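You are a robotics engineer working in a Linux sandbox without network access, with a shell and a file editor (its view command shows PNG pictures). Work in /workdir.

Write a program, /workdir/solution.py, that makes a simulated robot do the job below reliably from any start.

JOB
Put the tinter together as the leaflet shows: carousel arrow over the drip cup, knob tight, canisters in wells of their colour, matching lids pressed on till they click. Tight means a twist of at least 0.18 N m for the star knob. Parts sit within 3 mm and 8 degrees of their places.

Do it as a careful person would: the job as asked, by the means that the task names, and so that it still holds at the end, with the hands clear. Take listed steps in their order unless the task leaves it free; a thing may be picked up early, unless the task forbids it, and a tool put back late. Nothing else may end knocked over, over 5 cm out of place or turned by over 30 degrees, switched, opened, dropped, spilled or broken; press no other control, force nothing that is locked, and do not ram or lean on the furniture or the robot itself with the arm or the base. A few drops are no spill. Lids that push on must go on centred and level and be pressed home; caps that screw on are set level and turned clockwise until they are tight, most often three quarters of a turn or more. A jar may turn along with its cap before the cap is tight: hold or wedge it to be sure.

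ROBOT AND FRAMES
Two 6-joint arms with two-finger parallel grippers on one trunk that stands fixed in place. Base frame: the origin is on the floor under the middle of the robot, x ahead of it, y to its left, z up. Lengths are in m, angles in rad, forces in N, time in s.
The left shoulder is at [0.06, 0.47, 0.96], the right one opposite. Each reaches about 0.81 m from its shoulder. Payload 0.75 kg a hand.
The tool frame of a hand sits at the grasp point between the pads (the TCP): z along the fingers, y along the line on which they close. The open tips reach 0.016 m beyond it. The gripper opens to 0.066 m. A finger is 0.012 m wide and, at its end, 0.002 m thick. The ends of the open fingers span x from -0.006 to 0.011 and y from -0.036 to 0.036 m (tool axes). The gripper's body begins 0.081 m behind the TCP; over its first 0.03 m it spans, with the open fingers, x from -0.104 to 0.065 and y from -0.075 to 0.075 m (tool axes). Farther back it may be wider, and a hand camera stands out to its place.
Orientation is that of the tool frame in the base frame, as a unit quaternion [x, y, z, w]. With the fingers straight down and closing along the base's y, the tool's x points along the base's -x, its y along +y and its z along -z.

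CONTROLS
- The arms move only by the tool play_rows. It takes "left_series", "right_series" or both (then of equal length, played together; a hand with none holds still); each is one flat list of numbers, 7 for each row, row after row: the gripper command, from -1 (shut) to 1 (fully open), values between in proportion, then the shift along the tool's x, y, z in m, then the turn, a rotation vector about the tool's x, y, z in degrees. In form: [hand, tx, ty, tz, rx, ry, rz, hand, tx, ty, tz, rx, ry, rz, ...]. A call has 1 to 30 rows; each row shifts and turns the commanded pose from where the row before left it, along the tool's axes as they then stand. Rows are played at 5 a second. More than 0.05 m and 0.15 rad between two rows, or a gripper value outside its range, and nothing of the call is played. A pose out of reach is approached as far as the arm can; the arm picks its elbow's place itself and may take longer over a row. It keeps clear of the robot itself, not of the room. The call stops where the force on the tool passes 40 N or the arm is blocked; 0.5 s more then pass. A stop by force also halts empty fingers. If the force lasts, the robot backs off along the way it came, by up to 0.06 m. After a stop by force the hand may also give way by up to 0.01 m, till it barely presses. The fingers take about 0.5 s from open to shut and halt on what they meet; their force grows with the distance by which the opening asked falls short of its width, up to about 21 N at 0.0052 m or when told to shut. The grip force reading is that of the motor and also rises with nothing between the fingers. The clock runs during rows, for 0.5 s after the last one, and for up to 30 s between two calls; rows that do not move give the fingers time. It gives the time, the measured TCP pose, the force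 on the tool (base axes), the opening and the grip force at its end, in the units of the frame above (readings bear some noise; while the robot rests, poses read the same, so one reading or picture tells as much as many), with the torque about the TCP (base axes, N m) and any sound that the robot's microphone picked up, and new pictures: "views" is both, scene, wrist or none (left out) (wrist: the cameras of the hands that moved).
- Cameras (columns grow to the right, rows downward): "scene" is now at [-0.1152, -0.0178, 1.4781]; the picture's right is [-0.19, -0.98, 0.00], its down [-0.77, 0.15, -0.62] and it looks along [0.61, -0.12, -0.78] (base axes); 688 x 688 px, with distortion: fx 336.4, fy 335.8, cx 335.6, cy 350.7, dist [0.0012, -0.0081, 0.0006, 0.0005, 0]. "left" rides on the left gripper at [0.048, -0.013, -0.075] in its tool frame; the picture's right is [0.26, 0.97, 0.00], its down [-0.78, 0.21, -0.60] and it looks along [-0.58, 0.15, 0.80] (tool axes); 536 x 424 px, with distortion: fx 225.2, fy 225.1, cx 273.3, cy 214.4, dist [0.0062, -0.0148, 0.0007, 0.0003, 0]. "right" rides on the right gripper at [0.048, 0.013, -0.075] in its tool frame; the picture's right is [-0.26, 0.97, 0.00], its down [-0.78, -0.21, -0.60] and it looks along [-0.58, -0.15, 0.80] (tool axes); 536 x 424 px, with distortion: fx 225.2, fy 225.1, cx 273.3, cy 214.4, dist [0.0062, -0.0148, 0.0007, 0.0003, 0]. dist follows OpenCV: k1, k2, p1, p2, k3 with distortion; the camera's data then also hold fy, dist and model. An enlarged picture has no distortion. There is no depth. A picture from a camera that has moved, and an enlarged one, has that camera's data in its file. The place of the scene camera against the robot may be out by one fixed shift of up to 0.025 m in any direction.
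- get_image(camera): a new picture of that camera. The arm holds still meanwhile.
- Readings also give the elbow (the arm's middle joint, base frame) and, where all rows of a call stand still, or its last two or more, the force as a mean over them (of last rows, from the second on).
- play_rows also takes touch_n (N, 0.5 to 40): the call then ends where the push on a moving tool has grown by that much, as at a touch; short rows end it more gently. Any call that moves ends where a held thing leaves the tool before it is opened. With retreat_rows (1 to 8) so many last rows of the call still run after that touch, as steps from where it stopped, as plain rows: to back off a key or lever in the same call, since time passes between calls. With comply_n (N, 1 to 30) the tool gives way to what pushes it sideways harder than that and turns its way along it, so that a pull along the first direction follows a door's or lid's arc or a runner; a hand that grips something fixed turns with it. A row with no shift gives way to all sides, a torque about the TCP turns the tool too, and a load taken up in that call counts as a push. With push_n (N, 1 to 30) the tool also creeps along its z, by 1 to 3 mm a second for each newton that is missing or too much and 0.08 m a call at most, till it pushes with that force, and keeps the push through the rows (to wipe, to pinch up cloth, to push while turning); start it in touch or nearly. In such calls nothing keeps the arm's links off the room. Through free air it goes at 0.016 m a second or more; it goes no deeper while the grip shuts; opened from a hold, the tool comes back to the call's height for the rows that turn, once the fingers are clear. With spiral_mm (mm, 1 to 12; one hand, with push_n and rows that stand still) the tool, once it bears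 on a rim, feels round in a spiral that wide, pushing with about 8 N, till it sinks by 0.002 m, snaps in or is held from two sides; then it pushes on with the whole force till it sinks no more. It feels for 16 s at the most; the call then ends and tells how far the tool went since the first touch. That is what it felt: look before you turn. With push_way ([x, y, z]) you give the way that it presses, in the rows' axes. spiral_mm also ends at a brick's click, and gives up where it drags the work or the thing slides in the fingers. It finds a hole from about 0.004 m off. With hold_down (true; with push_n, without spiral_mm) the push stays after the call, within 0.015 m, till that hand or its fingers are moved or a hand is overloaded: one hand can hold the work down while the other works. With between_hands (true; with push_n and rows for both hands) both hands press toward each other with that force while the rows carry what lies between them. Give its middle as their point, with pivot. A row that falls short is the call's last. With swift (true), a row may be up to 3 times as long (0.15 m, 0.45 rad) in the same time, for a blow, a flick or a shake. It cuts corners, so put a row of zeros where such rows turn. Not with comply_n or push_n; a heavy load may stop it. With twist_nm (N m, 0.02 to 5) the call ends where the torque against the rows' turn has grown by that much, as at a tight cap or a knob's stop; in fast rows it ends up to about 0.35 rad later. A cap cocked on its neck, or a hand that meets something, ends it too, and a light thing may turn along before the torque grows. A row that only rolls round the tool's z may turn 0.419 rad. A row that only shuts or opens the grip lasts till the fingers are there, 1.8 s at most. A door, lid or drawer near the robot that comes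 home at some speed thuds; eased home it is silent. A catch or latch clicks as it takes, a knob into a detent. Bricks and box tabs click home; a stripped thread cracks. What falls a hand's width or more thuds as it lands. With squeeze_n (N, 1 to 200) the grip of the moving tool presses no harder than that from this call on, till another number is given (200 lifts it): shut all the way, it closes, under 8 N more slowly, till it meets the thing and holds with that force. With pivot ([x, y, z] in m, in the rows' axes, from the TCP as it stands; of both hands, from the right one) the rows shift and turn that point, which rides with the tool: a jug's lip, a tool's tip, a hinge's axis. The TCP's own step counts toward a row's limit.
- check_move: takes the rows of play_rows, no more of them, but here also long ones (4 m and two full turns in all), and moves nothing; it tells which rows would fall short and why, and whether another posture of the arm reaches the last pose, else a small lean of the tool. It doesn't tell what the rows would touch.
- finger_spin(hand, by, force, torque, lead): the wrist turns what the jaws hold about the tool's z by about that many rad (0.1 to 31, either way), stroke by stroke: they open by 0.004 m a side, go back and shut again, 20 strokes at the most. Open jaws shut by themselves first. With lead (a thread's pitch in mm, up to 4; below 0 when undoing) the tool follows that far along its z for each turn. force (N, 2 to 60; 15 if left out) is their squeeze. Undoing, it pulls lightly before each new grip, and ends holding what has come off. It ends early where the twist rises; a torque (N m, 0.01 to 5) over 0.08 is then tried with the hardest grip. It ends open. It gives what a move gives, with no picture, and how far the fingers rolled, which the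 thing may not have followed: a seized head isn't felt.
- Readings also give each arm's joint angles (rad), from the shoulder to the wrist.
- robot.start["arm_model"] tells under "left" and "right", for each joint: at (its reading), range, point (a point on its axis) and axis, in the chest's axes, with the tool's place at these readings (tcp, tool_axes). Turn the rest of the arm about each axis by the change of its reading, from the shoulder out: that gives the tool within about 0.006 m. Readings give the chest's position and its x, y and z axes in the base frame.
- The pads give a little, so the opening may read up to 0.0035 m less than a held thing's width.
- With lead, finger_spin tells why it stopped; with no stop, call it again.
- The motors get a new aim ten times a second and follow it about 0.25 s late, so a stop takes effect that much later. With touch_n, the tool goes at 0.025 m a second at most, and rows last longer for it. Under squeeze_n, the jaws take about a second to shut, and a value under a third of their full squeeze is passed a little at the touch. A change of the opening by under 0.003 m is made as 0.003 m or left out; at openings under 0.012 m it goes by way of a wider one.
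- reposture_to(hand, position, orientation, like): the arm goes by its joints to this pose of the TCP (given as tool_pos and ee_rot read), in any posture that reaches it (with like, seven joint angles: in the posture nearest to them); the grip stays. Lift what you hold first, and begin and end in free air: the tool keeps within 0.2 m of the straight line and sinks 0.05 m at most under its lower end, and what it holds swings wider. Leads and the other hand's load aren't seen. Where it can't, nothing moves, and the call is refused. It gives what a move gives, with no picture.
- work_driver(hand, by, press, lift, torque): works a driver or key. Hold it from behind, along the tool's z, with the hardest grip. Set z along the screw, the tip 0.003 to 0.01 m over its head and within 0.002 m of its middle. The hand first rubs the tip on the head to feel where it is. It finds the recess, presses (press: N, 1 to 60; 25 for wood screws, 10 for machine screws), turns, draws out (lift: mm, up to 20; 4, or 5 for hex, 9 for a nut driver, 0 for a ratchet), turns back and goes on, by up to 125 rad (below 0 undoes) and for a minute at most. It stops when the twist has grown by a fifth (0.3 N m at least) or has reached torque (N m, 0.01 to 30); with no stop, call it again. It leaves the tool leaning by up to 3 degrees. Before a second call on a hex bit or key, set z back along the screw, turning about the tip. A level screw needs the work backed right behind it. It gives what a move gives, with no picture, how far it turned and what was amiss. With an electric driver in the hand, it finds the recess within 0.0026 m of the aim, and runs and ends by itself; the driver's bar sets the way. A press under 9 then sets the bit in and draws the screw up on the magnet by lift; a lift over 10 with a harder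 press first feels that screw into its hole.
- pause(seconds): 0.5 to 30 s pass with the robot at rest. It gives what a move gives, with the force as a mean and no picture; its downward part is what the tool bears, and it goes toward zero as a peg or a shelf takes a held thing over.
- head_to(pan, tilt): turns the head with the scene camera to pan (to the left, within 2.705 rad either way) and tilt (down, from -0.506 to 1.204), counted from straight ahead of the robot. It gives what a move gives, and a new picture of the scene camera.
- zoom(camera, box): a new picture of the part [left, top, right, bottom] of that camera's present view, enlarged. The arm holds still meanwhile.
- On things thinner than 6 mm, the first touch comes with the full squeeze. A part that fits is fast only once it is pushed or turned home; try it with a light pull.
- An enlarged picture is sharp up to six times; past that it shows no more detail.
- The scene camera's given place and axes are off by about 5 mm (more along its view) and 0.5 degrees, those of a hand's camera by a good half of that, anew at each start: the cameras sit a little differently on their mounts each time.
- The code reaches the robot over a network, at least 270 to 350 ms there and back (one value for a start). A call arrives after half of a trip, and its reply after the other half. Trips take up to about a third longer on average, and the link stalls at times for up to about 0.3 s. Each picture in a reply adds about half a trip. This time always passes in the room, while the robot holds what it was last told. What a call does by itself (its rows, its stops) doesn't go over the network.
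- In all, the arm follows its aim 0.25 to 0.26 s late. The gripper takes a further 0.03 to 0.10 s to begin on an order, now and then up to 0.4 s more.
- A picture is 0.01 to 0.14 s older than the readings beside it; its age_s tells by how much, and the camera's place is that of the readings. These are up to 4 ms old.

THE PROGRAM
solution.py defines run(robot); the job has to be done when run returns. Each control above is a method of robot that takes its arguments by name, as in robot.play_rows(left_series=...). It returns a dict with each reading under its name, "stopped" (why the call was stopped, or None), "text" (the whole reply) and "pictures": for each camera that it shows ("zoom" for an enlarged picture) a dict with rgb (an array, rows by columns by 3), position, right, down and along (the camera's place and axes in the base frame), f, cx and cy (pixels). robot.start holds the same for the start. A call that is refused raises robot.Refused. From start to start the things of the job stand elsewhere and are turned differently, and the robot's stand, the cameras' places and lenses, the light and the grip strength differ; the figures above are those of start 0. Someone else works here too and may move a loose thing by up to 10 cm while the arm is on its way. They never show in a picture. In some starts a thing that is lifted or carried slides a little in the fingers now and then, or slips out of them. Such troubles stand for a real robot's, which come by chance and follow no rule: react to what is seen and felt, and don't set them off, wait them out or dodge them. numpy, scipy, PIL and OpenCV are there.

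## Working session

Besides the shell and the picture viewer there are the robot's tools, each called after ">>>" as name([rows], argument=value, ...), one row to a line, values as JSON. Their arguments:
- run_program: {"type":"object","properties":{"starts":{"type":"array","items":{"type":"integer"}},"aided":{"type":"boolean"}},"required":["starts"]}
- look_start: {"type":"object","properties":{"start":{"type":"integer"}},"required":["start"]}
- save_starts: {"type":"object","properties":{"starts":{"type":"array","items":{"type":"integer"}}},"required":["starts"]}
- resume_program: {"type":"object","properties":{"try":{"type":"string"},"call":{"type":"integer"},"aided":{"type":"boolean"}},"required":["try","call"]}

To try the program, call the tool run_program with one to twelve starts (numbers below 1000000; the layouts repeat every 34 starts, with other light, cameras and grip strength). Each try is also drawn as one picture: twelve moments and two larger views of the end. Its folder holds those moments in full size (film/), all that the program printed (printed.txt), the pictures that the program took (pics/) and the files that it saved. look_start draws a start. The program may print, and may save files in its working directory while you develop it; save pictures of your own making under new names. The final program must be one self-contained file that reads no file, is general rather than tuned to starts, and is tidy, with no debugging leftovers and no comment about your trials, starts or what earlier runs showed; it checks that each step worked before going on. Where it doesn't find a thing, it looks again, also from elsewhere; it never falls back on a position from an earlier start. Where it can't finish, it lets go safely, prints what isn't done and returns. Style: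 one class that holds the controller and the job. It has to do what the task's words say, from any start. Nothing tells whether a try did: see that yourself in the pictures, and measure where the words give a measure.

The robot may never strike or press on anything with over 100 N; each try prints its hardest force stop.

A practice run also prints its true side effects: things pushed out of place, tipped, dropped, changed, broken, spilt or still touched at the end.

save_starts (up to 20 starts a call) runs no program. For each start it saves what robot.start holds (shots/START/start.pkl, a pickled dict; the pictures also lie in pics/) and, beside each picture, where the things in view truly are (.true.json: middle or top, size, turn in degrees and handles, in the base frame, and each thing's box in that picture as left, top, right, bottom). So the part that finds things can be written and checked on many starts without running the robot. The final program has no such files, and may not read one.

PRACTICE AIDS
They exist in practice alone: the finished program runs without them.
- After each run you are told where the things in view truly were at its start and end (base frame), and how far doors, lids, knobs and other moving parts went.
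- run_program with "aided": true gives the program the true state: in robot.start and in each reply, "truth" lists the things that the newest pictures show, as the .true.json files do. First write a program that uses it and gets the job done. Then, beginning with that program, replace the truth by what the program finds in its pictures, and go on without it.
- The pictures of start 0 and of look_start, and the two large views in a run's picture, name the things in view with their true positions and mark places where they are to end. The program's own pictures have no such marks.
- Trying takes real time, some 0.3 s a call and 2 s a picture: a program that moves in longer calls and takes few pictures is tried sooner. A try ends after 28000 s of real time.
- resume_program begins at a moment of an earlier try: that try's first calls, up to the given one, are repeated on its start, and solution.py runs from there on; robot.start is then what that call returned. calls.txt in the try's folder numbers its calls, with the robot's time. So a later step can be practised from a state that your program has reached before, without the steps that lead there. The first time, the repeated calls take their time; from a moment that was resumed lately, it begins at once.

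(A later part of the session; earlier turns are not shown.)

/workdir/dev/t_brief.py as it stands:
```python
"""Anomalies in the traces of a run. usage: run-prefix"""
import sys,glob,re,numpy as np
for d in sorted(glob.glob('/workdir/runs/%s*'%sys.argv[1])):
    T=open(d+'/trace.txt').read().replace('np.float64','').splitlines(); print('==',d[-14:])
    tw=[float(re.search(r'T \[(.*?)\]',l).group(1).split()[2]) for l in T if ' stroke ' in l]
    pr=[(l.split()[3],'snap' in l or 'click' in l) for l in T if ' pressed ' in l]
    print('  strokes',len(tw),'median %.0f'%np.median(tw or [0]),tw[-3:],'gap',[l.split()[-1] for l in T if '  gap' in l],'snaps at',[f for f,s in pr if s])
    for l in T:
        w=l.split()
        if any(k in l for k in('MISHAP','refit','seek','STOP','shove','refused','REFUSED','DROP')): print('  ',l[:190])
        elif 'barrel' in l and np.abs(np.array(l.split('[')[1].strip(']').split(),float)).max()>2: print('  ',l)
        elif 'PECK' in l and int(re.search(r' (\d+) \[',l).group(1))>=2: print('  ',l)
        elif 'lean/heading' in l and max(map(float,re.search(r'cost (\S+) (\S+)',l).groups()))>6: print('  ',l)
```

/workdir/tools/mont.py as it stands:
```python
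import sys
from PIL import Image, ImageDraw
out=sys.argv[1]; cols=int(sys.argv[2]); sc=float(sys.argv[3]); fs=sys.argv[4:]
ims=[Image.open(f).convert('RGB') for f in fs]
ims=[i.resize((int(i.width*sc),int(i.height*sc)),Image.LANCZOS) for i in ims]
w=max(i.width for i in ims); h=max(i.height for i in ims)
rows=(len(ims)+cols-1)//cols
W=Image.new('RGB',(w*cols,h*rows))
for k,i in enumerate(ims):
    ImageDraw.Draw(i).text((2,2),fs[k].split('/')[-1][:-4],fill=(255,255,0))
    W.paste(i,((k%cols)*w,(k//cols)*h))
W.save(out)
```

View /tmp/m.jpg

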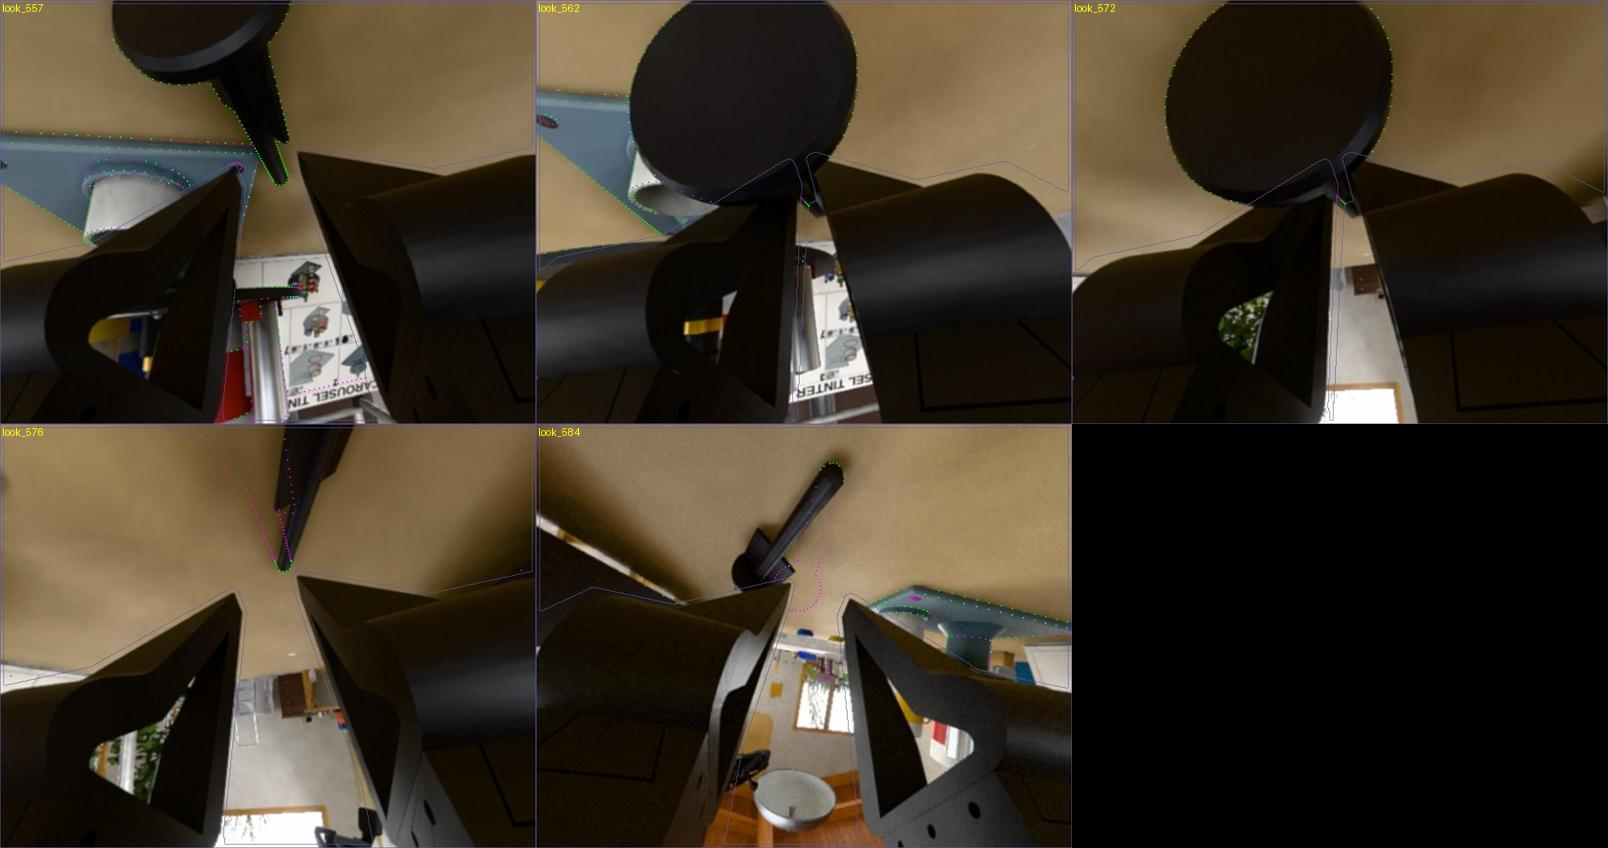

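>>> run_program(starts=[254,255,256,257,258,259,260,261])

```text
start 254: the program ran to its end; ended at 1465 s after 879 calls; force stops 0; side effects: none; picture: runs/044_start254/film.png
truly, at the start (base frame, m): drip cup middle [0.334, 0.21, 0.756], turned -112.0 degrees; tinter carousel middle [0.523, 0.124, 0.757], turned -85.0 degrees; brass spacer middle [0.5, 0.345, 0.744], turned -78.0 degrees; red tint canister middle [0.358, -0.414, 0.777], turned 14.0 degrees; tint stirrer middle [0.602, -0.22, 0.794], turned -1.0 degrees; pump plunger middle [0.721, -0.282, 0.799], turned -79.0 degrees; yellow tint canister middle [0.378, -0.257, 0.777], turned -12.0 degrees; tint stirrer middle [0.66, -0.312, 0.794], turned -4.0 degrees; pump plunger middle [0.731, -0.331, 0.799], turned -79.0 degrees; blue tint canister middle [0.44, -0.509, 0.777], turned -16.0 degrees; tint stirrer middle [0.623, -0.404, 0.794], turned -10.0 degrees; pump plunger middle [0.74, -0.38, 0.799], turned -79.0 degrees; green tint canister middle [0.455, -0.335, 0.777], turned 2.0 degrees; tint stirrer middle [0.621, -0.508, 0.794], turned 6.0 degrees; pump plunger middle [0.749, -0.429, 0.799], turned -79.0 degrees; red canister lid middle [0.552, -0.336, 0.748], turned -88.0 degrees
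truly, at the end (base frame, m): drip cup middle [0.449, -0.11, 0.764], turned -81.0 degrees; tinter carousel middle [0.54, -0.11, 0.827], turned -90.0 degrees; brass spacer middle [0.54, -0.11, 0.848], turned -148.0 degrees; red tint canister middle [0.49, -0.059, 0.853], turned 136.0 degrees; tint stirrer middle [0.581, -0.153, 0.874], turned -3.0 degrees; pump plunger middle [0.472, -0.043, 0.873], turned -88.0 degrees; yellow tint canister middle [0.489, -0.161, 0.853], turned -135.0 degrees; tint stirrer middle [0.497, -0.152, 0.874], turned 22.0 degrees; pump plunger middle [0.472, -0.178, 0.873], turned -54.0 degrees; blue tint canister middle [0.59, -0.16, 0.853], turned -43.0 degrees; tint stirrer middle [0.498, -0.067, 0.874], turned 19.0 degrees; pump plunger middle [0.608, -0.177, 0.873], turned -52.0 degrees; green tint canister middle [0.59, -0.06, 0.853], turned 47.0 degrees; tint stirrer middle [0.582, -0.068, 0.874], turned 38.0 degrees; pump plunger middle [0.607, -0.043, 0.873], turned -57.0 degrees; star knob middle [0.54, -0.11, 0.867], turned 150.0 degrees
The tinter is assembled.

start 255: the program ran to its end; ended at 1400 s after 859 calls; force stops 0; side effects: none; picture: runs/044_start255/film.png
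truly, at the start (base frame, m): drip cup middle [0.368, 0.393, 0.756], turned -100.0 degrees; tinter carousel middle [0.457, 0.196, 0.757], turned -80.0 degrees; brass spacer middle [0.52, 0.399, 0.744], turned -85.0 degrees; red tint canister middle [0.438, -0.305, 0.777], turned -15.0 degrees; tint stirrer middle [0.62, -0.152, 0.794], turned -3.0 degrees; pump plunger middle [0.69, -0.229, 0.799], turned -66.0 degrees; yellow tint canister middle [0.341, -0.054, 0.777], turned 28.0 degrees; tint stirrer middle [0.596, -0.243, 0.794], turned 0.0 degrees; pump plunger middle [0.71, -0.274, 0.799], turned -66.0 degrees; blue tint canister middle [0.296, -0.378, 0.777], turned -27.0 degrees; tint stirrer middle [0.612, -0.319, 0.794], turned -3.0 degrees; pump plunger middle [0.73, -0.32, 0.799], turned -66.0 degrees; green tint canister middle [0.38, -0.166, 0.777], turned -7.0 degrees; tint stirrer middle [0.596, -0.381, 0.794], turned 4.0 degrees; pump plunger middle [0.75, -0.366, 0.799], turned -66.0 degrees; star knob middle [0.572, 0.42, 0.754], turned -105.0 degrees
truly, at the end (base frame, m): drip cup middle [0.45, -0.009, 0.764], turned -169.0 degrees; tinter carousel middle [0.54, -0.01, 0.827], turned -91.0 degrees; brass spacer middle [0.54, -0.01, 0.848], turned -157.0 degrees; red tint canister middle [0.49, 0.04, 0.853], turned 135.0 degrees; tint stirrer middle [0.496, -0.054, 0.874], turned 20.0 degrees; pump plunger middle [0.607, 0.056, 0.873], turned -24.0 degrees; yellow tint canister middle [0.488, -0.062, 0.853], turned -135.0 degrees; tint stirrer middle [0.581, -0.054, 0.874], turned 5.0 degrees; pump plunger middle [0.472, 0.057, 0.873], turned -31.0 degrees; blue tint canister middle [0.59, -0.062, 0.853], turned -46.0 degrees; tint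 stirrer middle [0.498, 0.031, 0.874], turned 16.0 degrees; pump plunger middle [0.47, -0.079, 0.873], turned -30.0 degrees; green tint canister middle [0.59, 0.039, 0.853], turned 44.0 degrees; tint stirrer middle [0.581, 0.031, 0.874], turned 16.0 degrees; pump plunger middle [0.607, -0.08, 0.873], turned -36.0 degrees; star knob middle [0.54, -0.01, 0.867], turned -117.0 degrees
The tinter is assembled.

start 256: the program ran to its end; ended at 1417 s after 886 calls; force stops 0; side effects: none; picture: runs/044_start256/film.png
truly, at the start (base frame, m): drip cup middle [0.397, 0.446, 0.756], turned -63.0 degrees; tinter carousel middle [0.511, 0.216, 0.757], turned -82.0 degrees; brass spacer middle [0.492, 0.456, 0.744], turned -73.0 degrees; red tint canister middle [0.322, -0.214, 0.777], turned 13.0 degrees; tint stirrer middle [0.644, -0.171, 0.794], turned 9.0 degrees; pump plunger middle [0.728, -0.204, 0.799], turned -90.0 degrees; yellow tint canister middle [0.346, -0.07, 0.777], turned 14.0 degrees; tint stirrer middle [0.614, -0.253, 0.794], turned -11.0 degrees; pump plunger middle [0.727, -0.254, 0.799], turned -90.0 degrees; blue tint canister middle [0.31, -0.34, 0.777], turned -9.0 degrees; tint stirrer middle [0.659, -0.316, 0.794], turned 2.0 degrees; pump plunger middle [0.727, -0.304, 0.799], turned -90.0 degrees; green tint canister middle [0.44, -0.156, 0.777], turned -17.0 degrees; tint stirrer middle [0.649, -0.392, 0.794], turned 10.0 degrees; pump plunger middle [0.727, -0.354, 0.799], turned -90.0 degrees; star knob middle [0.653, 0.41, 0.754], turned -113.0 degrees
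truly, at the end (base frame, m): drip cup middle [0.45, -0.009, 0.764], turned -132.0 degrees; tinter carousel middle [0.54, -0.01, 0.827], turned -90.0 degrees; brass spacer middle [0.54, -0.01, 0.848], turned -68.0 degrees; red tint canister middle [0.49, 0.039, 0.853], turned 135.0 degrees; tint stirrer middle [0.496, -0.054, 0.874], turned 32.0 degrees; pump plunger middle [0.471, -0.079, 0.873], turned -61.0 degrees; yellow tint canister middle [0.488, -0.062, 0.853], turned -135.0 degrees; tint stirrer middle [0.582, -0.053, 0.874], turned -1.0 degrees; pump plunger middle [0.607, -0.078, 0.873], turned -68.0 degrees; blue tint canister middle [0.59, -0.061, 0.853], turned -45.0 degrees; tint stirrer middle [0.497, 0.032, 0.874], turned 38.0 degrees; pump plunger middle [0.473, 0.057, 0.873], turned -65.0 degrees; green tint canister middle [0.591, 0.041, 0.853], turned 44.0 degrees; tint stirrer middle [0.583, 0.034, 0.874], turned 24.0 degrees; pump plunger middle [0.608, 0.058, 0.873], turned -59.0 degrees; star knob middle [0.54, -0.01, 0.867], turned -111.0 degrees
Trouble: the yellow canister is not where it was.
The tinter is assembled.

start 257: the program ran to its end; ended at 1536 s after 908 calls; force stops 0; side effects: none; picture: runs/044_start257/film.png
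truly, at the start (base frame, m): drip cup middle [0.306, 0.395, 0.756], turned -101.0 degrees; tinter carousel middle [0.49, 0.236, 0.757], turned -84.0 degrees; brass spacer middle [0.512, 0.451, 0.744], turned -64.0 degrees; red tint canister middle [0.313, -0.175, 0.777], turned 9.0 degrees; tint stirrer middle [0.6, -0.128, 0.794], turned 13.0 degrees; pump plunger middle [0.747, -0.186, 0.799], turned -108.0 degrees; yellow tint canister middle [0.421, -0.125, 0.777], turned -23.0 degrees; tint stirrer middle [0.615, -0.213, 0.794], turned 20.0 degrees; pump plunger middle [0.732, -0.233, 0.799], turned -108.0 degrees; blue tint canister middle [0.368, -0.347, 0.777], turned 23.0 degrees; tint stirrer middle [0.597, -0.298, 0.794], turned 14.0 degrees; pump plunger middle [0.716, -0.281, 0.799], turned -108.0 degrees; green tint canister middle [0.42, -0.213, 0.777], turned -10.0 degrees; tint stirrer middle [0.638, -0.429, 0.794], turned -31.0 degrees; pump plunger middle [0.701, -0.329, 0.799], turned -108.0 degrees; star knob middle [0.576, 0.437, 0.754], turned -73.0 degrees
truly, at the end (base frame, m): drip cup middle [0.45, -0.01, 0.764], turned 164.0 degrees; tinter carousel middle [0.54, -0.01, 0.827], turned -90.0 degrees; brass spacer middle [0.54, -0.01, 0.848], turned -72.0 degrees; red tint canister middle [0.488, 0.042, 0.853], turned 136.0 degrees; tint stirrer middle [0.584, 0.034, 0.874], turned -38.0 degrees; pump plunger middle [0.471, -0.078, 0.873], turned -73.0 degrees; yellow tint canister middle [0.488, -0.061, 0.853], turned -136.0 degrees; tint stirrer middle [0.495, -0.053, 0.874], turned 44.0 degrees; pump plunger middle [0.608, -0.077, 0.873], turned -89.0 degrees; blue tint canister middle [0.59, -0.06, 0.853], turned -45.0 degrees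; tint stirrer middle [0.581, -0.052, 0.874], turned 24.0 degrees; pump plunger middle [0.471, 0.059, 0.873], turned -84.0 degrees; green tint canister middle [0.592, 0.041, 0.853], turned 44.0 degrees; tint stirrer middle [0.496, 0.034, 0.874], turned 7.0 degrees; pump plunger middle [0.61, 0.058, 0.873], turned -71.0 degrees; star knob middle [0.54, -0.01, 0.867], turned -112.0 degrees
The tinter is assembled.

start 258: the program ran to its end; ended at 1442 s after 886 calls; force stops 0; side effects: none; picture: runs/044_start258/film.png
truly, at the start (base frame, m): drip cup middle [0.54, 0.436, 0.756], turned -59.0 degrees; tinter carousel middle [0.438, 0.224, 0.757], turned -75.0 degrees; brass spacer middle [0.635, 0.361, 0.744], turned -82.0 degrees; red tint canister middle [0.308, -0.27, 0.777], turned 15.0 degrees; tint stirrer middle [0.611, -0.168, 0.794], turned 3.0 degrees; pump plunger middle [0.732, -0.163, 0.799], turned -107.0 degrees; yellow tint canister middle [0.36, -0.082, 0.777], turned 29.0 degrees; tint stirrer middle [0.596, -0.238, 0.794], turned 5.0 degrees; pump plunger middle [0.717, -0.211, 0.799], turned -107.0 degrees; blue tint canister middle [0.395, -0.376, 0.777], turned -29.0 degrees; tint stirrer middle [0.613, -0.295, 0.794], turned 0.0 degrees; pump plunger middle [0.702, -0.259, 0.799], turned -107.0 degrees; green tint canister middle [0.428, -0.228, 0.777], turned -36.0 degrees; tint stirrer middle [0.612, -0.436, 0.794], turned 27.0 degrees; pump plunger middle [0.687, -0.306, 0.799], turned -107.0 degrees; star knob middle [0.691, 0.427, 0.754], turned -103.0 degrees
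truly, at the end (base frame, m): drip cup middle [0.45, -0.011, 0.764], turned -123.0 degrees; tinter carousel middle [0.541, -0.01, 0.827], turned -90.0 degrees; brass spacer middle [0.54, -0.01, 0.848], turned -131.0 degrees; red tint canister middle [0.49, 0.04, 0.853], turned 135.0 degrees; tint stirrer middle [0.498, -0.055, 0.874], turned 19.0 degrees; pump plunger middle [0.472, -0.079, 0.873], turned -82.0 degrees; yellow tint canister middle [0.489, -0.062, 0.853], turned -134.0 degrees; tint stirrer middle [0.582, -0.053, 0.874], turned 18.0 degrees; pump plunger middle [0.608, -0.079, 0.873], turned -88.0 degrees; blue tint canister middle [0.591, -0.062, 0.853], turned -46.0 degrees; tint stirrer middle [0.498, 0.03, 0.874], turned 27.0 degrees; pump plunger middle [0.473, 0.057, 0.873], turned -84.0 degrees; green tint canister middle [0.591, 0.04, 0.853], turned 44.0 degrees; tint stirrer middle [0.583, 0.032, 0.874], turned 75.0 degrees; pump plunger middle [0.608, 0.057, 0.873], turned -71.0 degrees; star knob middle [0.54, -0.01, 0.867], turned -120.0 degrees
The tinter is assembled.

start 259: the program ran to its end; ended at 1468 s after 840 calls; force stops 0; side effects: none; picture: runs/044_start259/film.png
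truly, at the start (base frame, m): drip cup middle [0.443, 0.413, 0.756], turned -91.0 degrees; tinter carousel middle [0.527, 0.241, 0.757], turned -86.0 degrees; brass spacer middle [0.537, 0.419, 0.744], turned -111.0 degrees; red tint canister middle [0.328, -0.258, 0.777], turned -34.0 degrees; tint stirrer middle [0.601, -0.124, 0.794], turned 1.0 degrees; pump plunger middle [0.713, -0.172, 0.799], turned -99.0 degrees; yellow tint canister middle [0.382, -0.145, 0.777], turned -1.0 degrees; tint stirrer middle [0.604, -0.246, 0.794], turned -18.0 degrees; pump plunger middle [0.705, -0.221, 0.799], turned -99.0 degrees; blue tint canister middle [0.318, -0.358, 0.777], turned -9.0 degrees; tint stirrer middle [0.606, -0.306, 0.794], turned 0.0 degrees; pump plunger middle [0.697, -0.271, 0.799], turned -99.0 degrees; green tint canister middle [0.446, -0.278, 0.777], turned -22.0 degrees; tint stirrer middle [0.608, -0.368, 0.794], turned -12.0 degrees; pump plunger middle [0.69, -0.32, 0.799], turned -99.0 degrees; star knob middle [0.661, 0.429, 0.754], turned -113.0 degrees
truly, at the end (base frame, m): drip cup middle [0.45, -0.01, 0.764], turned -156.0 degrees; tinter carousel middle [0.54, -0.01, 0.827], turned -91.0 degrees; brass spacer middle [0.54, -0.01, 0.848], turned -109.0 degrees; red tint canister middle [0.489, 0.04, 0.853], turned 135.0 degrees; tint stirrer middle [0.582, 0.031, 0.874], turned 66.0 degrees; pump plunger middle [0.47, -0.079, 0.873], turned -73.0 degrees; yellow tint canister middle [0.487, -0.061, 0.853], turned -135.0 degrees; tint stirrer middle [0.496, -0.054, 0.874], turned 5.0 degrees; pump plunger middle [0.606, -0.079, 0.873], turned -79.0 degrees; blue tint canister middle [0.589, -0.061, 0.853], turned -46.0 degrees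; tint stirrer middle [0.58, -0.053, 0.874], turned 3.0 degrees; pump plunger middle [0.473, 0.058, 0.873], turned -76.0 degrees; green tint canister middle [0.59, 0.04, 0.853], turned 43.0 degrees; tint stirrer middle [0.497, 0.031, 0.874], turned 5.0 degrees; pump plunger middle [0.609, 0.056, 0.873], turned -64.0 degrees; star knob middle [0.54, -0.01, 0.867], turned -116.0 degrees
Trouble: the red lid is not where it was.
The tinter is assembled.

start 260: the program ran to its end; ended at 1574 s after 990 calls; force stops 0; side effects: none; picture: runs/044_start260/film.png
truly, at the start (base frame, m): drip cup middle [0.307, 0.391, 0.756], turned -81.0 degrees; tinter carousel middle [0.542, 0.198, 0.757], turned -86.0 degrees; brass spacer middle [0.503, 0.42, 0.744], turned -78.0 degrees; red tint canister middle [0.305, -0.28, 0.777], turned 3.0 degrees; tint stirrer middle [0.624, -0.177, 0.794], turned 11.0 degrees; pump plunger middle [0.701, -0.211, 0.799], turned -86.0 degrees; yellow tint canister middle [0.381, -0.146, 0.777], turned 12.0 degrees; tint stirrer middle [0.595, -0.254, 0.794], turned -1.0 degrees; pump plunger middle [0.704, -0.261, 0.799], turned -86.0 degrees; blue tint canister middle [0.38, -0.394, 0.777], turned -23.0 degrees; tint stirrer middle [0.639, -0.321, 0.794], turned -8.0 degrees; pump plunger middle [0.708, -0.311, 0.799], turned -86.0 degrees; green tint canister middle [0.411, -0.223, 0.777], turned -5.0 degrees; tint stirrer middle [0.617, -0.436, 0.794], turned -33.0 degrees; pump plunger middle [0.711, -0.361, 0.799], turned -86.0 degrees; star knob middle [0.588, 0.44, 0.754], turned -96.0 degrees
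truly, at the end (base frame, m): drip cup middle [0.45, -0.009, 0.764], turned 177.0 degrees; tinter carousel middle [0.539, -0.01, 0.827], turned -91.0 degrees; brass spacer middle [0.54, -0.01, 0.848], turned -152.0 degrees; red tint canister middle [0.49, 0.04, 0.853], turned 134.0 degrees; tint stirrer middle [0.495, -0.054, 0.874], turned 39.0 degrees; pump plunger middle [0.47, -0.079, 0.873], turned -56.0 degrees; yellow tint canister middle [0.487, -0.061, 0.853], turned -135.0 degrees; tint stirrer middle [0.583, -0.054, 0.874], turned 6.0 degrees; pump plunger middle [0.608, -0.079, 0.873], turned -59.0 degrees; blue tint canister middle [0.591, -0.062, 0.853], turned -45.0 degrees; tint stirrer middle [0.498, 0.032, 0.874], turned 18.0 degrees; pump plunger middle [0.473, 0.058, 0.873], turned -57.0 degrees; green tint canister middle [0.592, 0.041, 0.853], turned 44.0 degrees; tint stirrer middle [0.582, 0.032, 0.874], turned -16.0 degrees; pump plunger middle [0.61, 0.058, 0.873], turned -49.0 degrees; star knob middle [0.54, -0.01, 0.867], turned -111.0 degrees
Trouble: the red canister does not go into its place.
The tinter is assembled.

start 261: the program ran to its end; ended at 1439 s after 870 calls; force stops 0; side effects: none; picture: runs/044_start261/film.png
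truly, at the start (base frame, m): drip cup middle [0.302, 0.294, 0.756], turned -114.0 degrees; tinter carousel middle [0.501, 0.238, 0.757], turned -100.0 degrees; brass spacer middle [0.539, 0.424, 0.744], turned -97.0 degrees; red tint canister middle [0.324, -0.209, 0.777], turned 30.0 degrees; tint stirrer middle [0.617, -0.163, 0.794], turned -6.0 degrees; pump plunger middle [0.711, -0.171, 0.799], turned -73.0 degrees; yellow tint canister middle [0.316, -0.092, 0.777], turned -2.0 degrees; tint stirrer middle [0.612, -0.248, 0.794], turned -12.0 degrees; pump plunger middle [0.725, -0.219, 0.799], turned -73.0 degrees; blue tint canister middle [0.423, -0.4, 0.777], turned 23.0 degrees; tint stirrer middle [0.609, -0.315, 0.794], turned 3.0 degrees; pump plunger middle [0.739, -0.267, 0.799], turned -73.0 degrees; green tint canister middle [0.424, -0.205, 0.777], turned 27.0 degrees; tint stirrer middle [0.611, -0.378, 0.794], turned -28.0 degrees; pump plunger middle [0.754, -0.315, 0.799], turned -73.0 degrees; star knob middle [0.613, 0.422, 0.754], turned -99.0 degrees
truly, at the end (base frame, m): drip cup middle [0.45, -0.01, 0.764], turned 160.0 degrees; tinter carousel middle [0.54, -0.011, 0.827], turned -91.0 degrees; brass spacer middle [0.54, -0.01, 0.848], turned -103.0 degrees; red tint canister middle [0.489, 0.042, 0.853], turned 135.0 degrees; tint stirrer middle [0.495, -0.054, 0.874], turned 7.0 degrees; pump plunger middle [0.47, -0.078, 0.873], turned -48.0 degrees; yellow tint canister middle [0.488, -0.062, 0.853], turned -137.0 degrees; tint stirrer middle [0.58, -0.053, 0.874], turned -4.0 degrees; pump plunger middle [0.607, -0.078, 0.873], turned -45.0 degrees; blue tint canister middle [0.589, -0.061, 0.853], turned -45.0 degrees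; tint stirrer middle [0.496, 0.033, 0.874], turned 24.0 degrees; pump plunger middle [0.472, 0.059, 0.873], turned -52.0 degrees; green tint canister middle [0.592, 0.039, 0.853], turned 44.0 degrees; tint stirrer middle [0.583, 0.031, 0.874], turned -23.0 degrees; pump plunger middle [0.61, 0.057, 0.873], turned -41.0 degrees; star knob middle [0.54, -0.01, 0.867], turned -105.0 degrees
54 t98 STOP stopped (right hand): the held thing left the tool; the commanded pose is now the measured
Trouble: the blue lid slipped out of the fingers.
Trouble: the red canister is not where it was.
The tinter is assembled.
```

```bash
cd /workdir && sed -i "s/'refused','REFUSED',//" dev/t_brief.py && python dev/t_brief.py 044 | grep -v "refit spacer" | cut -c1-170
```

```text
== s/044_start254
  strokes 19 median 9 [11.0, 48.0, 46.0] gap ['0.00'] snaps at ['34', '25', '44', '56']
   40 t68   PECK cup 4.70 2 [-0.1 0.2 1.9]
   272 t408   PECK knob 4.60 2 [-0.6 -0.0 0.5]
   655 t1110   PECK red lid 2.60 2 [0.9 1.3 3.7]
   659 t1116   PECK red lid 2.60 3 [-0.2 0.5 2.0]
   707 t1193   PECK blue lid 2.60 2 [-0.1 -0.1 1.9]
== s/044_start255
  strokes 28 median 8 [6.0, 52.0, 53.0] gap ['0.00'] snaps at ['34', '34', '44', '25']
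   63 t109 carousel left lean/heading [40.0 300.0] 300.00 cost 1.98 6.11 final
   101 t168   PECK carousel 36.00 2 [-1.0 0.2 29.0]
   173 t268   PECK knob 4.60 2 [-1.5 -0.1 0.7]
   622 t1040   PECK red lid 2.60 2 [0.1 -0.0 0.6]
== s/044_start256
  strokes 32 median 8 [9.0, 40.0, 32.0] gap ['0.00'] snaps at ['44', '44', '25', '34']
   65 t109 carousel left lean/heading [40.0 300.0] 300.00 cost 1.28 6.14 final
   144 t217   refit knob 0.48 1.00 [0.1 0.4 0.0 0.0 0.0 -243.1]
   167 t247   PECK knob 4.60 2 [-1.1 -0.1 1.6]
   403 t697   refit yellow canister 0.04 0.05 [3.4 -2.6 0.0 -0.0 -0.0 -1593.9]
   403 t697 MISHAP the yellow canister is not where it was
   410 t705   seek yellow canister ((0.62), [0.347, -0.143, 0.74], (1.0))
   603 t988   PECK green lid 2.60 2 [-0.1 -0.4 1.5]
   778 t1261   refit plunger 0.23 0.92 [0.4 0.7 1.3 -5.8 7.9 -35.7]
== s/044_start257
  strokes 28 median 7 [7.0, 45.0, 47.0] gap ['0.00'] snaps at ['25', '44', '44', '25']
   455 t823   PECK yellow canister 10.60 2 [1.2 0.3 8.7]
   459 t828   PECK yellow canister 10.60 3 [-0.7 -1.4 4.0]
   711 t1222   PECK blue lid 2.60 2 [-0.5 -0.3 4.5]
   715 t1228   PECK blue lid 2.60 3 [-0.6 -0.2 0.6]
== s/044_start258
  strokes 32 median 8 [5.0, 49.0, 53.0] gap ['0.00'] snaps at ['34', '25', '44', '44']
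   153 t238   refit knob 0.48 0.97 [0.2 0.0 0.0 0.0 0.0 -209.9]
   576 t965   refit green lid 0.58 0.59 [0.1 0.0 0.0 0.0 0.0 73.8]
   603 t1004   PECK green lid 2.60 2 [-0.5 0.5 2.6]
   607 t1009   PECK green lid 2.60 3 [1.2 0.1 2.0]
== s/044_start259
  strokes 25 median 6 [8.0, 44.0, 48.0] gap ['0.00'] snaps at ['25', '25', '25', '34']
   62 t112 carousel left lean/heading [40.0 300.0] 300.00 cost 1.25 6.08 final
   133 t222   refit knob 0.33 1.00 [0.7 0.5 0.0 0.0 0.0 -395.9]
   576 t1043   refit red lid 0.00 0.00 [-0.4 7.1 0.0 0.0 0.0 115.0]
   576 t1043 MISHAP the red lid is not where it was
   582 t1049   seek red lid ((0.61), [0.506, -0.321, 0.74], (1.0))
== s/044_start260
  strokes 25 median 7 [5.0, 55.0, 47.0] gap ['0.00'] snaps at ['44', '25', '34', '25']
   343 t622   PECK red canister 10.60 2 [-1.4 0.0 10.2]
   347 t627   PECK red canister 10.60 3 [1.1 0.3 9.6]
   351 t632   PECK red canister 10.60 4 [0.5 1.3 9.7]
   355 t637   PECK red canister 10.60 5 [-0.4 -0.9 10.9]
   359 t643   PECK red canister 10.60 6 [-1.0 -0.7 11.1]
   363 t648   PECK red canister 10.60 7 [-1.4 -0.8 10.9]
   367 t653   PECK red canister 10.60 8 [-1.5 -1.1 11.2]
   371 t658   PECK red canister 10.60 9 [-2.0 -0.1 11.4]
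   375 t663   PECK red canister 10.60 10 [-2.1 -1.1 11.3]
   379 t669   PECK red canister 10.60 11 [-2.1 -2.4 11.4]
   383 t674   PECK red canister 10.60 12 [-2.7 -0.7 11.4]
   387 t679   PECK red canister 10.60 13 [-2.3 -1.7 11.5]
   391 t684   PECK red canister 10.60 14 [-3.3 -1.7 11.4]
   395 t689   PECK red canister 10.60 15 [-2.5 -0.6 11.6]
   396 t691 MISHAP the red canister does not go into its place
   416 t716   seek red canister ((0.55), [0.317, -0.289, 0.74], (1.0))
   551 t918   PECK stirrer 70.00 2 [0.3 5.4 74.0]
   555 t923   PECK stirrer 70.00 3 [0.2 2.2 74.4]
   559 t928   PECK stirrer 70.00 4 [0.3 1.2 74.3]
   563 t933   PECK stirrer 70.00 5 [1.2 1.4 74.4]
   567 t938   PECK stirrer 70.00 6 [0.4 1.9 74.4]
   571 t944   PECK stirrer 70.00 7 [0.2 2.1 74.4]
   575 t949   PECK stirrer 70.00 8 [-0.8 3.7 74.5]
   579 t954   PECK stirrer 70.00 9 [-0.5 2.7 74.5]
   583 t959   PECK stirrer 70.00 10 [-0.5 -2.8 67.0]
   742 t1197   PECK red lid 2.60 2 [0.1 -1.2 0.0]
   788 t1266   PECK blue lid 2.60 2 [-0.3 -0.8 4.7]
   792 t1271   PECK blue lid 2.60 3 [-0.0 -0.3 0.9]
== s/044_start261
  strokes 28 median 10 [14.0, 36.0, 47.0] gap ['0.00'] snaps at ['25', '25', '34', '25']
   54 t98 STOP stopped (right hand): the held thing left the tool; the commanded pose is now the measured one
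   54 t98 MISHAP the blue lid slipped out of the fingers
   62 t106   seek blue lid ((0.75), [0.508, -0.127, 0.74], (1.0))
   347 t641   refit red canister 0.00 0.07 [-13.2 3.8 0.0 0.0 0.0 2623.7]
   347 t641 MISHAP the red canister is not where it was
   354 t649   seek red canister ((0.52), [0.272, -0.157, 0.74], (1.0))
```

```bash
cd /workdir && grep "mount" runs/044_start260/trace.txt; awk '$1>=305 && $1<=358' runs/044_start260/trace.txt | sed 's/np.float64//g; s/(.trunk.[^)]*)//' | grep -v "  survey" | cut -c1-200;  awk '$1>=416 && $1<=480' runs/044_start260/trace.txt | grep "lean\|PECK\|left \["; awk '$1>=520 && $1<=592' runs/044_start260/trace.txt | sed 's/np.float64//g; s/(.trunk.[^)]*)//' | grep -v "  survey" | cut -c1-200
```

```text
8 t7 mount left [-2.0 2.0 5.3 2.0 1.6 -2.1] 0.57
10 t7 mount right [4.8 0.0 2.8 0.4 1.2 -0.5] 0.17
306 t567     look [-0.1 0.2 0.0 -0.4 -0.2 0.1] held 127 0.88 [0.0 -0.1 0.1 -1.8 -0.5 -0.4] [('knob', 27, 0.26)]
306 t567   PECK green canister 10.60 0 [-0.3 0.7 5.3]
308 t570     look [-0.1 0.0 0.2 -0.0 -0.3 -0.0] held 125 0.87 [0.0 -0.1 0.0 -0.6 -0.5 0.7] [('knob', 26, 0.15)]
308 t570   seen [-0.0 0.2 0.0 2.0 -3.7 7.6]
312 t575     look [0.0 0.2 -0.3 -0.1 0.9 -0.3] 
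312 t575   left [-0.6 -0.1 0.2 1.0 -2.2 3.2] 105 0.87
312 t575 == checkpoint 5
312 t575 red canister right lean/heading [30.0 240.0] 240.00 cost 1.09 1.70 final
313 t578   travel 0.05 0.08 0.08
319 t586     look [1.3 2.0 0.1 -1.8 -4.6 2.6] 
319 t586   barrel [0.0 0.0 0.0]
321 t589     look [0.2 0.1 -0.1 -0.5 0.3 0.8] 
321 t589   barrel [0.0 0.0 0.0]
323 t594   width 44.9 miss [1.3 0.7 1.5 -1.8 -5.2 -0.9] 128 0.88
324 t594     look [0.0 -0.1 0.1 -0.3 0.3 0.1] held 91 0.14 [0.5 -0.0 0.8 23.2 -13.6 -35.5] [('green lid', 27, 0.44)]
326 t596     look [0.0 0.2 -0.1 -0.5 1.1 -0.1] held 108 0.19 [0.6 -0.3 1.4 1.9 -1.4 18.9] 
326 t596   travel 0.05 0.08 0.13
331 t606     look [-0.7 -0.4 0.2 -1.6 1.4 -0.1] held 109 0.90 [1.3 1.7 -1.9 5.5 -30.1 -27.4] [('knob', 22, 0.23)]
333 t608     look [0.3 0.1 0.0 0.4 0.1 -0.1] held 108 0.94 [0.2 0.0 -0.1 -1.6 -4.1 -1.3] [('knob', 26, 0.35)]
333 t608   above 10.60 [0.4 -1.4 16.7] [0.0 0.0 0.0]
335 t611     look [0.1 0.0 0.2 0.2 0.2 -0.0] held 109 0.95 [0.0 -0.1 0.0 -2.5 -0.3 -0.6] [('knob', 27, 0.37)]
335 t611   PECK red canister 10.60 0 [0.9 1.1 8.2]
337 t613     look [0.1 -0.1 -0.1 -0.0 0.4 -0.2] held 107 0.91 [0.0 -0.1 -0.0 -1.5 -0.3 -0.3] [('knob', 25, 0.4)]
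337 t613   above 10.60 [-1.4 -1.9 15.5] [-0.6 -0.7 0.0]
339 t616     look [-0.2 0.1 -0.1 -0.2 0.4 0.3] held 108 0.96 [-0.0 -0.0 0.0 -1.2 0.3 -0.8] [('knob', 27, 0.37)]
339 t616   PECK red canister 10.60 1 [0.4 1.5 8.2]
341 t619     look [0.3 -0.1 -0.1 0.1 -0.1 -0.0] held 109 0.93 [0.0 -0.1 0.0 -0.3 -0.5 -0.3] [('knob', 24, 0.38), ('spacer', 20, 0.35)]
341 t619   above 10.60 [-2.6 -0.8 16.2] [-0.8 -1.3 0.0]
343 t622     look [-0.0 -0.0 0.0 0.0 0.1 -0.0] held 109 0.94 [-2.7 -0.8 0.3 -12.8 42.9 -6.9] [('knob', 25, 0.32)]
343 t622   PECK red canister 10.60 2 [-1.4 0.0 10.2]
345 t624     look [-0.1 0.0 -0.1 -0.1 0.1 0.2] held 108 0.94 [-0.3 -0.1 0.0 -1.6 4.7 -3.9] [('knob', 26, 0.38)]
345 t624   above 10.60 [-2.0 -0.5 16.4] [-0.3 -1.3 0.0]
347 t627     look [-0.1 0.1 0.1 0.1 -0.2 0.2] held 107 0.97 [-0.0 -0.0 -0.0 -0.5 1.0 -2.4] [('knob', 29, 0.34), ('spacer', 20, 0.4)]
347 t627   PECK red canister 10.60 3 [1.1 0.3 9.6]
349 t629     look [0.2 -0.2 -0.3 -0.0 -0.1 -0.4] held 109 0.97 [0.1 0.1 0.0 1.2 -2.6 0.8] [('knob', 26, 0.38)]
349 t629   above 10.60 [-1.0 -2.1 15.2] [-0.6 -1.4 0.0]
351 t632     look [-0.2 0.2 0.2 0.0 -0.2 0.3] held 106 0.97 [-0.1 -0.0 -0.0 -0.2 1.4 -0.4] [('knob', 28, 0.39)]
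351 t632   PECK red canister 10.60 4 [0.5 1.3 9.7]
353 t634     look [0.1 -0.2 0.0 -0.1 -0.3 -0.1] held 107 0.97 [0.1 0.0 0.1 0.7 -0.9 0.0] [('knob', 26, 0.35)]
353 t634   above 10.60 [-1.9 -1.8 16.0] [-0.7 -1.6 0.0]
355 t637     look [-0.2 -0.1 0.0 -0.3 0.0 0.1] held 108 0.96 [-1.2 -0.4 -0.0 -6.7 20.4 2.4] [('knob', 28, 0.39), ('spacer', 21, 0.43)]
355 t637   PECK red canister 10.60 5 [-0.4 -0.9 10.9]
357 t640     look [-0.1 0.2 -0.2 0.2 0.2 -0.0] held 108 0.97 [-0.3 -0.1 0.0 -1.6 5.5 7.9] 
357 t640   above 10.60 [-3.7 -3.8 15.4] [-2.1 -2.5 0.0]
416 t716 blue canister right lean/heading [40.0 130.0] 130.00 cost 1.17 1.78 final
434 t746   PECK blue canister 10.60 0 [0.8 -1.2 3.3]
440 t754   left [0.7 0.1 0.4 -0.8 1.9 2.9] 108 0.87
440 t754 yellow canister right lean/heading [20.0 210.0] 210.00 cost 1.31 1.52 final
462 t788   PECK yellow canister 10.60 0 [-0.4 0.8 4.4]
468 t796   left [0.0 -0.3 0.4 4.8 -3.0 1.9] 103 0.81
468 t796 red canister right lean/heading [40.0 230.0] 230.00 cost 1.13 2.48 final
520 t877     look [-1.1 1.0 -1.4 -3.4 -1.6 -5.1] held 8 0.12 [0.1 0.3 0.1 -0.1 -0.0 0.1] []
520 t877   seen [-0.8 -1.5 -1.4 -4.5 0.9 -4.4]
524 t882     look [0.4 -0.3 0.2 -1.0 0.2 0.4] []
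524 t882   left [-0.2 0.0 0.1 -1.6 -6.0 -0.0] 19 0.26
524 t882 == checkpoint 9
524 t882 stirrer right lean/heading [40.0 70.0] 300.00 cost 1.33 1.43 final
525 t886   travel 0.05 0 0.04
528 t888     look [0.3 0.5 1.2 3.3 0.3 1.5] [('rack', 47, 0.15), ]
530 t891     look [-0.1 0.1 -0.2 0.5 0.3 0.6] [('rack', 58, 0.33), ]
532 t894   width 8.7 miss [0.2 0.5 -0.2 0.6 -2.6 -1.1] 26 1.00
533 t894     look [0.1 0.0 -0.1 0.2 0.2 0.5] held 8 0.62 [0.1 0.1 -0.1 5.2 -4.5 -0.1] [('rack', 78, 0.41), ]
535 t897     look [-0.1 -0.1 -0.2 -0.8 0.2 -0.2] held 8 0.75 [-0.1 0.0 -0.1 3.7 -2.9 -0.1] [('rack', 68, 0.21), ]
535 t897   travel 0.05 0.08 0.13
539 t903     look [0.1 -0.3 -0.0 -0.4 0.2 -0.1] held 3 0.33 [0.1 0.2 -0.0 2.9 -0.9 -0.0] []
541 t905     look [0.3 -0.2 0.2 -0.1 0.3 -0.0] held 5 0.60 [0.0 0.2 -0.0 5.6 -1.7 0.1] []
541 t905   above 70.00 [0.6 -3.8 70.5] [0.0 0.0 0.0]
543 t908     look [0.2 0.0 0.1 -0.1 0.9 -0.1] held 8 0.38 [-0.3 -0.9 -0.0 -3.9 1.2 -0.1] []
543 t908   PECK stirrer 70.00 0 [3.1 -2.4 67.4]
545 t910     look [0.2 -0.0 0.1 0.1 0.2 -0.2] held 6 0.67 [0.0 -0.1 -0.1 3.6 -1.3 -0.0] []
545 t910   above 70.00 [-1.1 0.5 77.0] [-2.1 1.6 0.0]
547 t913     look [-0.1 -0.0 0.0 -0.0 0.5 0.4] held 8 0.75 [-1.4 -4.0 0.1 -22.9 8.3 0.0] []
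547 t913   PECK stirrer 70.00 1 [0.7 -0.1 74.2]
549 t915     look [0.2 0.1 -0.2 0.2 0.3 0.1] held 7 0.43 [0.1 0.3 -0.0 1.8 -0.8 0.0] []
549 t915   above 70.00 [-0.9 1.1 78.4] [-2.4 1.6 0.0]
551 t918     look [-0.1 -0.2 0.3 0.4 0.2 0.2] held 8 0.25 [-0.1 -0.3 -0.0 -1.5 0.4 -0.0] []
551 t918   PECK stirrer 70.00 2 [0.3 5.4 74.0]
553 t920     look [0.2 0.1 0.1 0.0 -0.2 0.1] held 5 0.60 [0.3 1.0 -0.0 5.7 -1.9 0.0] []
553 t920   above 70.00 [-1.4 0.5 79.3] [-2.5 0.1 0.0]
555 t923     look [-0.0 -0.1 -0.1 -0.3 0.6 0.1] held 8 0.50 [-0.7 -2.2 0.0 -12.4 4.3 0.0] []
555 t923   PECK stirrer 70.00 3 [0.2 2.2 74.4]
557 t925     look [0.3 0.0 -0.1 0.2 -0.1 0.0] held 4 0.25 [0.3 1.0 -0.0 5.5 -1.6 -0.0] []
557 t925   above 70.00 [-1.8 -0.1 77.2] [-2.5 -0.4 0.0]
559 t928     look [-0.3 -0.1 -0.0 -0.0 0.7 0.1] held 8 0.62 [-0.3 -0.8 0.0 -4.7 1.7 -0.0] []
559 t928   PECK stirrer 70.00 4 [0.3 1.2 74.3]
561 t930     look [0.2 0.0 0.1 0.1 -0.1 0.1] held 2 0.00 [0.0 0.1 0.0 -0.2 0.1 -0.0] []
561 t930   above 70.00 [-1.3 -2.1 74.3] [-2.6 -0.6 0.0]
563 t933     look [-0.1 -0.0 0.0 -0.0 0.2 0.2] held 8 0.50 [-0.5 -1.5 0.0 -8.3 2.8 -0.0] []
563 t933   PECK stirrer 70.00 5 [1.2 1.4 74.4]
565 t936     look [0.2 0.0 -0.1 0.2 -0.1 0.1] held 7 0.57 [0.2 0.6 0.0 3.5 -1.0 0.0] []
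565 t936   above 70.00 [-0.4 -0.5 79.5] [-2.7 -0.8 0.0]
567 t938     look [-0.1 0.0 0.1 0.1 0.2 0.0] held 8 0.38 [-0.0 -0.0 0.0 -0.3 0.2 0.0] []
567 t938   PECK stirrer 70.00 6 [0.4 1.9 74.4]
569 t941     look [0.2 -0.0 -0.0 -0.1 -0.3 -0.2] held 8 0.38 [-0.0 -0.0 0.0 -0.2 0.1 -0.0] []
569 t941   above 70.00 [-2.2 -2.1 76.2] [-2.8 -1.1 0.0]
571 t944     look [-0.1 -0.1 -0.0 -0.2 0.4 -0.0] held 8 0.25 [-0.3 -0.8 -0.0 -4.8 1.5 -0.0] []
571 t944   PECK stirrer 70.00 7 [0.2 2.1 74.4]
573 t946     look [0.1 0.2 0.0 0.3 0.0 0.1] held 8 0.38 [-0.1 -0.4 0.0 -2.5 0.8 -0.0] []
573 t946   above 70.00 [-1.9 -2.6 76.9] [-2.8 -1.4 0.0]
575 t949     look [-0.2 -0.3 -0.1 -0.3 0.3 -0.1] held 8 0.25 [-0.2 -0.5 -0.0 -2.7 0.9 -0.0] []
575 t949   PECK stirrer 70.00 8 [-0.8 3.7 74.5]
577 t951     look [0.1 0.2 -0.0 0.5 -0.3 0.2] held 7 0.29 [-0.1 -0.4 0.0 -2.2 0.8 -0.0] []
577 t951   above 70.00 [-1.9 -2.5 80.0] [-2.7 -1.7 0.0]
579 t954     look [-0.0 -0.1 0.1 0.0 -0.2 0.1] held 8 0.38 [-0.0 -0.1 0.0 -0.6 0.3 0.0] []
579 t954   PECK stirrer 70.00 9 [-0.5 2.7 74.5]
581 t956     look [0.1 0.0 -0.0 0.1 -0.0 -0.1] held 8 0.38 [-0.1 -0.2 0.0 -1.2 0.4 -0.0] []
581 t956   above 70.00 [-1.1 -2.8 82.6] [-2.7 -2.0 0.0]
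583 t959     look [-0.2 -0.1 -0.1 -0.0 0.3 -0.1] held 3 0.00 [0.0 0.0 0.0 0.0 0.0 0.0] []
583 t959   PECK stirrer 70.00 10 [-0.5 -2.8 67.0]
585 t963     look [-0.5 0.0 -0.1 -0.4 -1.1 0.6] held 2 0.00 [0.0 0.0 0.0 0.0 0.0 0.0] [, ('red canister', 24, 0.42)]
585 t963   seen [2.5 1.0 3.7 9.0 -4.7 1.7]
587 t966     look [-0.1 0.1 0.2 0.1 -0.6 0.3] held 2 0.00 [0.0 0.0 0.0 0.0 0.0 0.0] []
587 t966   seen [1.5 0.4 3.6 7.3 1.4 -4.8]
591 t971     look [0.4 -0.0 -0.4 -0.1 0.1 -1.0] []
591 t971   left [0.1 -0.1 -0.1 1.8 3.9 0.0] 3 0.33
591 t971 == checkpoint 10
591 t971 stirrer right lean/heading [40.0 60.0] 110.00 cost 1.43 1.53 final
592 t974   travel 0.05 0.04 0.04
```

```bash
cd /workdir/runs/044_start260 && python ../../tools/mont.py /tmp/m.jpg 3 0.5 look_11.jpg look_321.jpg look_324.jpg look_326.jpg look_335.jpg look_395.jpg; cd /workdir; grep -h " mount " runs/0[34]*/trace.txt | awk '{print $NF}' | sort -n | tr '\n' ' '
```

```text
0.17 0.33 0.35 0.36 0.36 0.36 0.38 0.39 0.39 0.39 0.40 0.40 0.40 0.40 0.41 0.41 0.42 0.42 0.43 0.43 0.43 0.45 0.45 0.45 0.45 0.45 0.47 0.47 0.47 0.47 0.48 0.48 0.48 0.49 0.49 0.49 0.49 0.49 0.50 0.50 0.52 0.52 0.52 0.53 0.53 0.53 0.54 0.54 0.55 0.56 0.56 0.56 0.57 0.57 0.58 0.58 0.59 0.60 0.60 0.60 0.61 0.62 0.62 0.62 0.62 0.62 0.62 0.63 0.63 0.63 0.63 0.64 0.64 0.65 0.65 0.66 0.67 0.67 0.68 0.69 0.69 0.69 0.69 0.69 0.70 0.71 0.71 0.72 0.72 0.73 
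```

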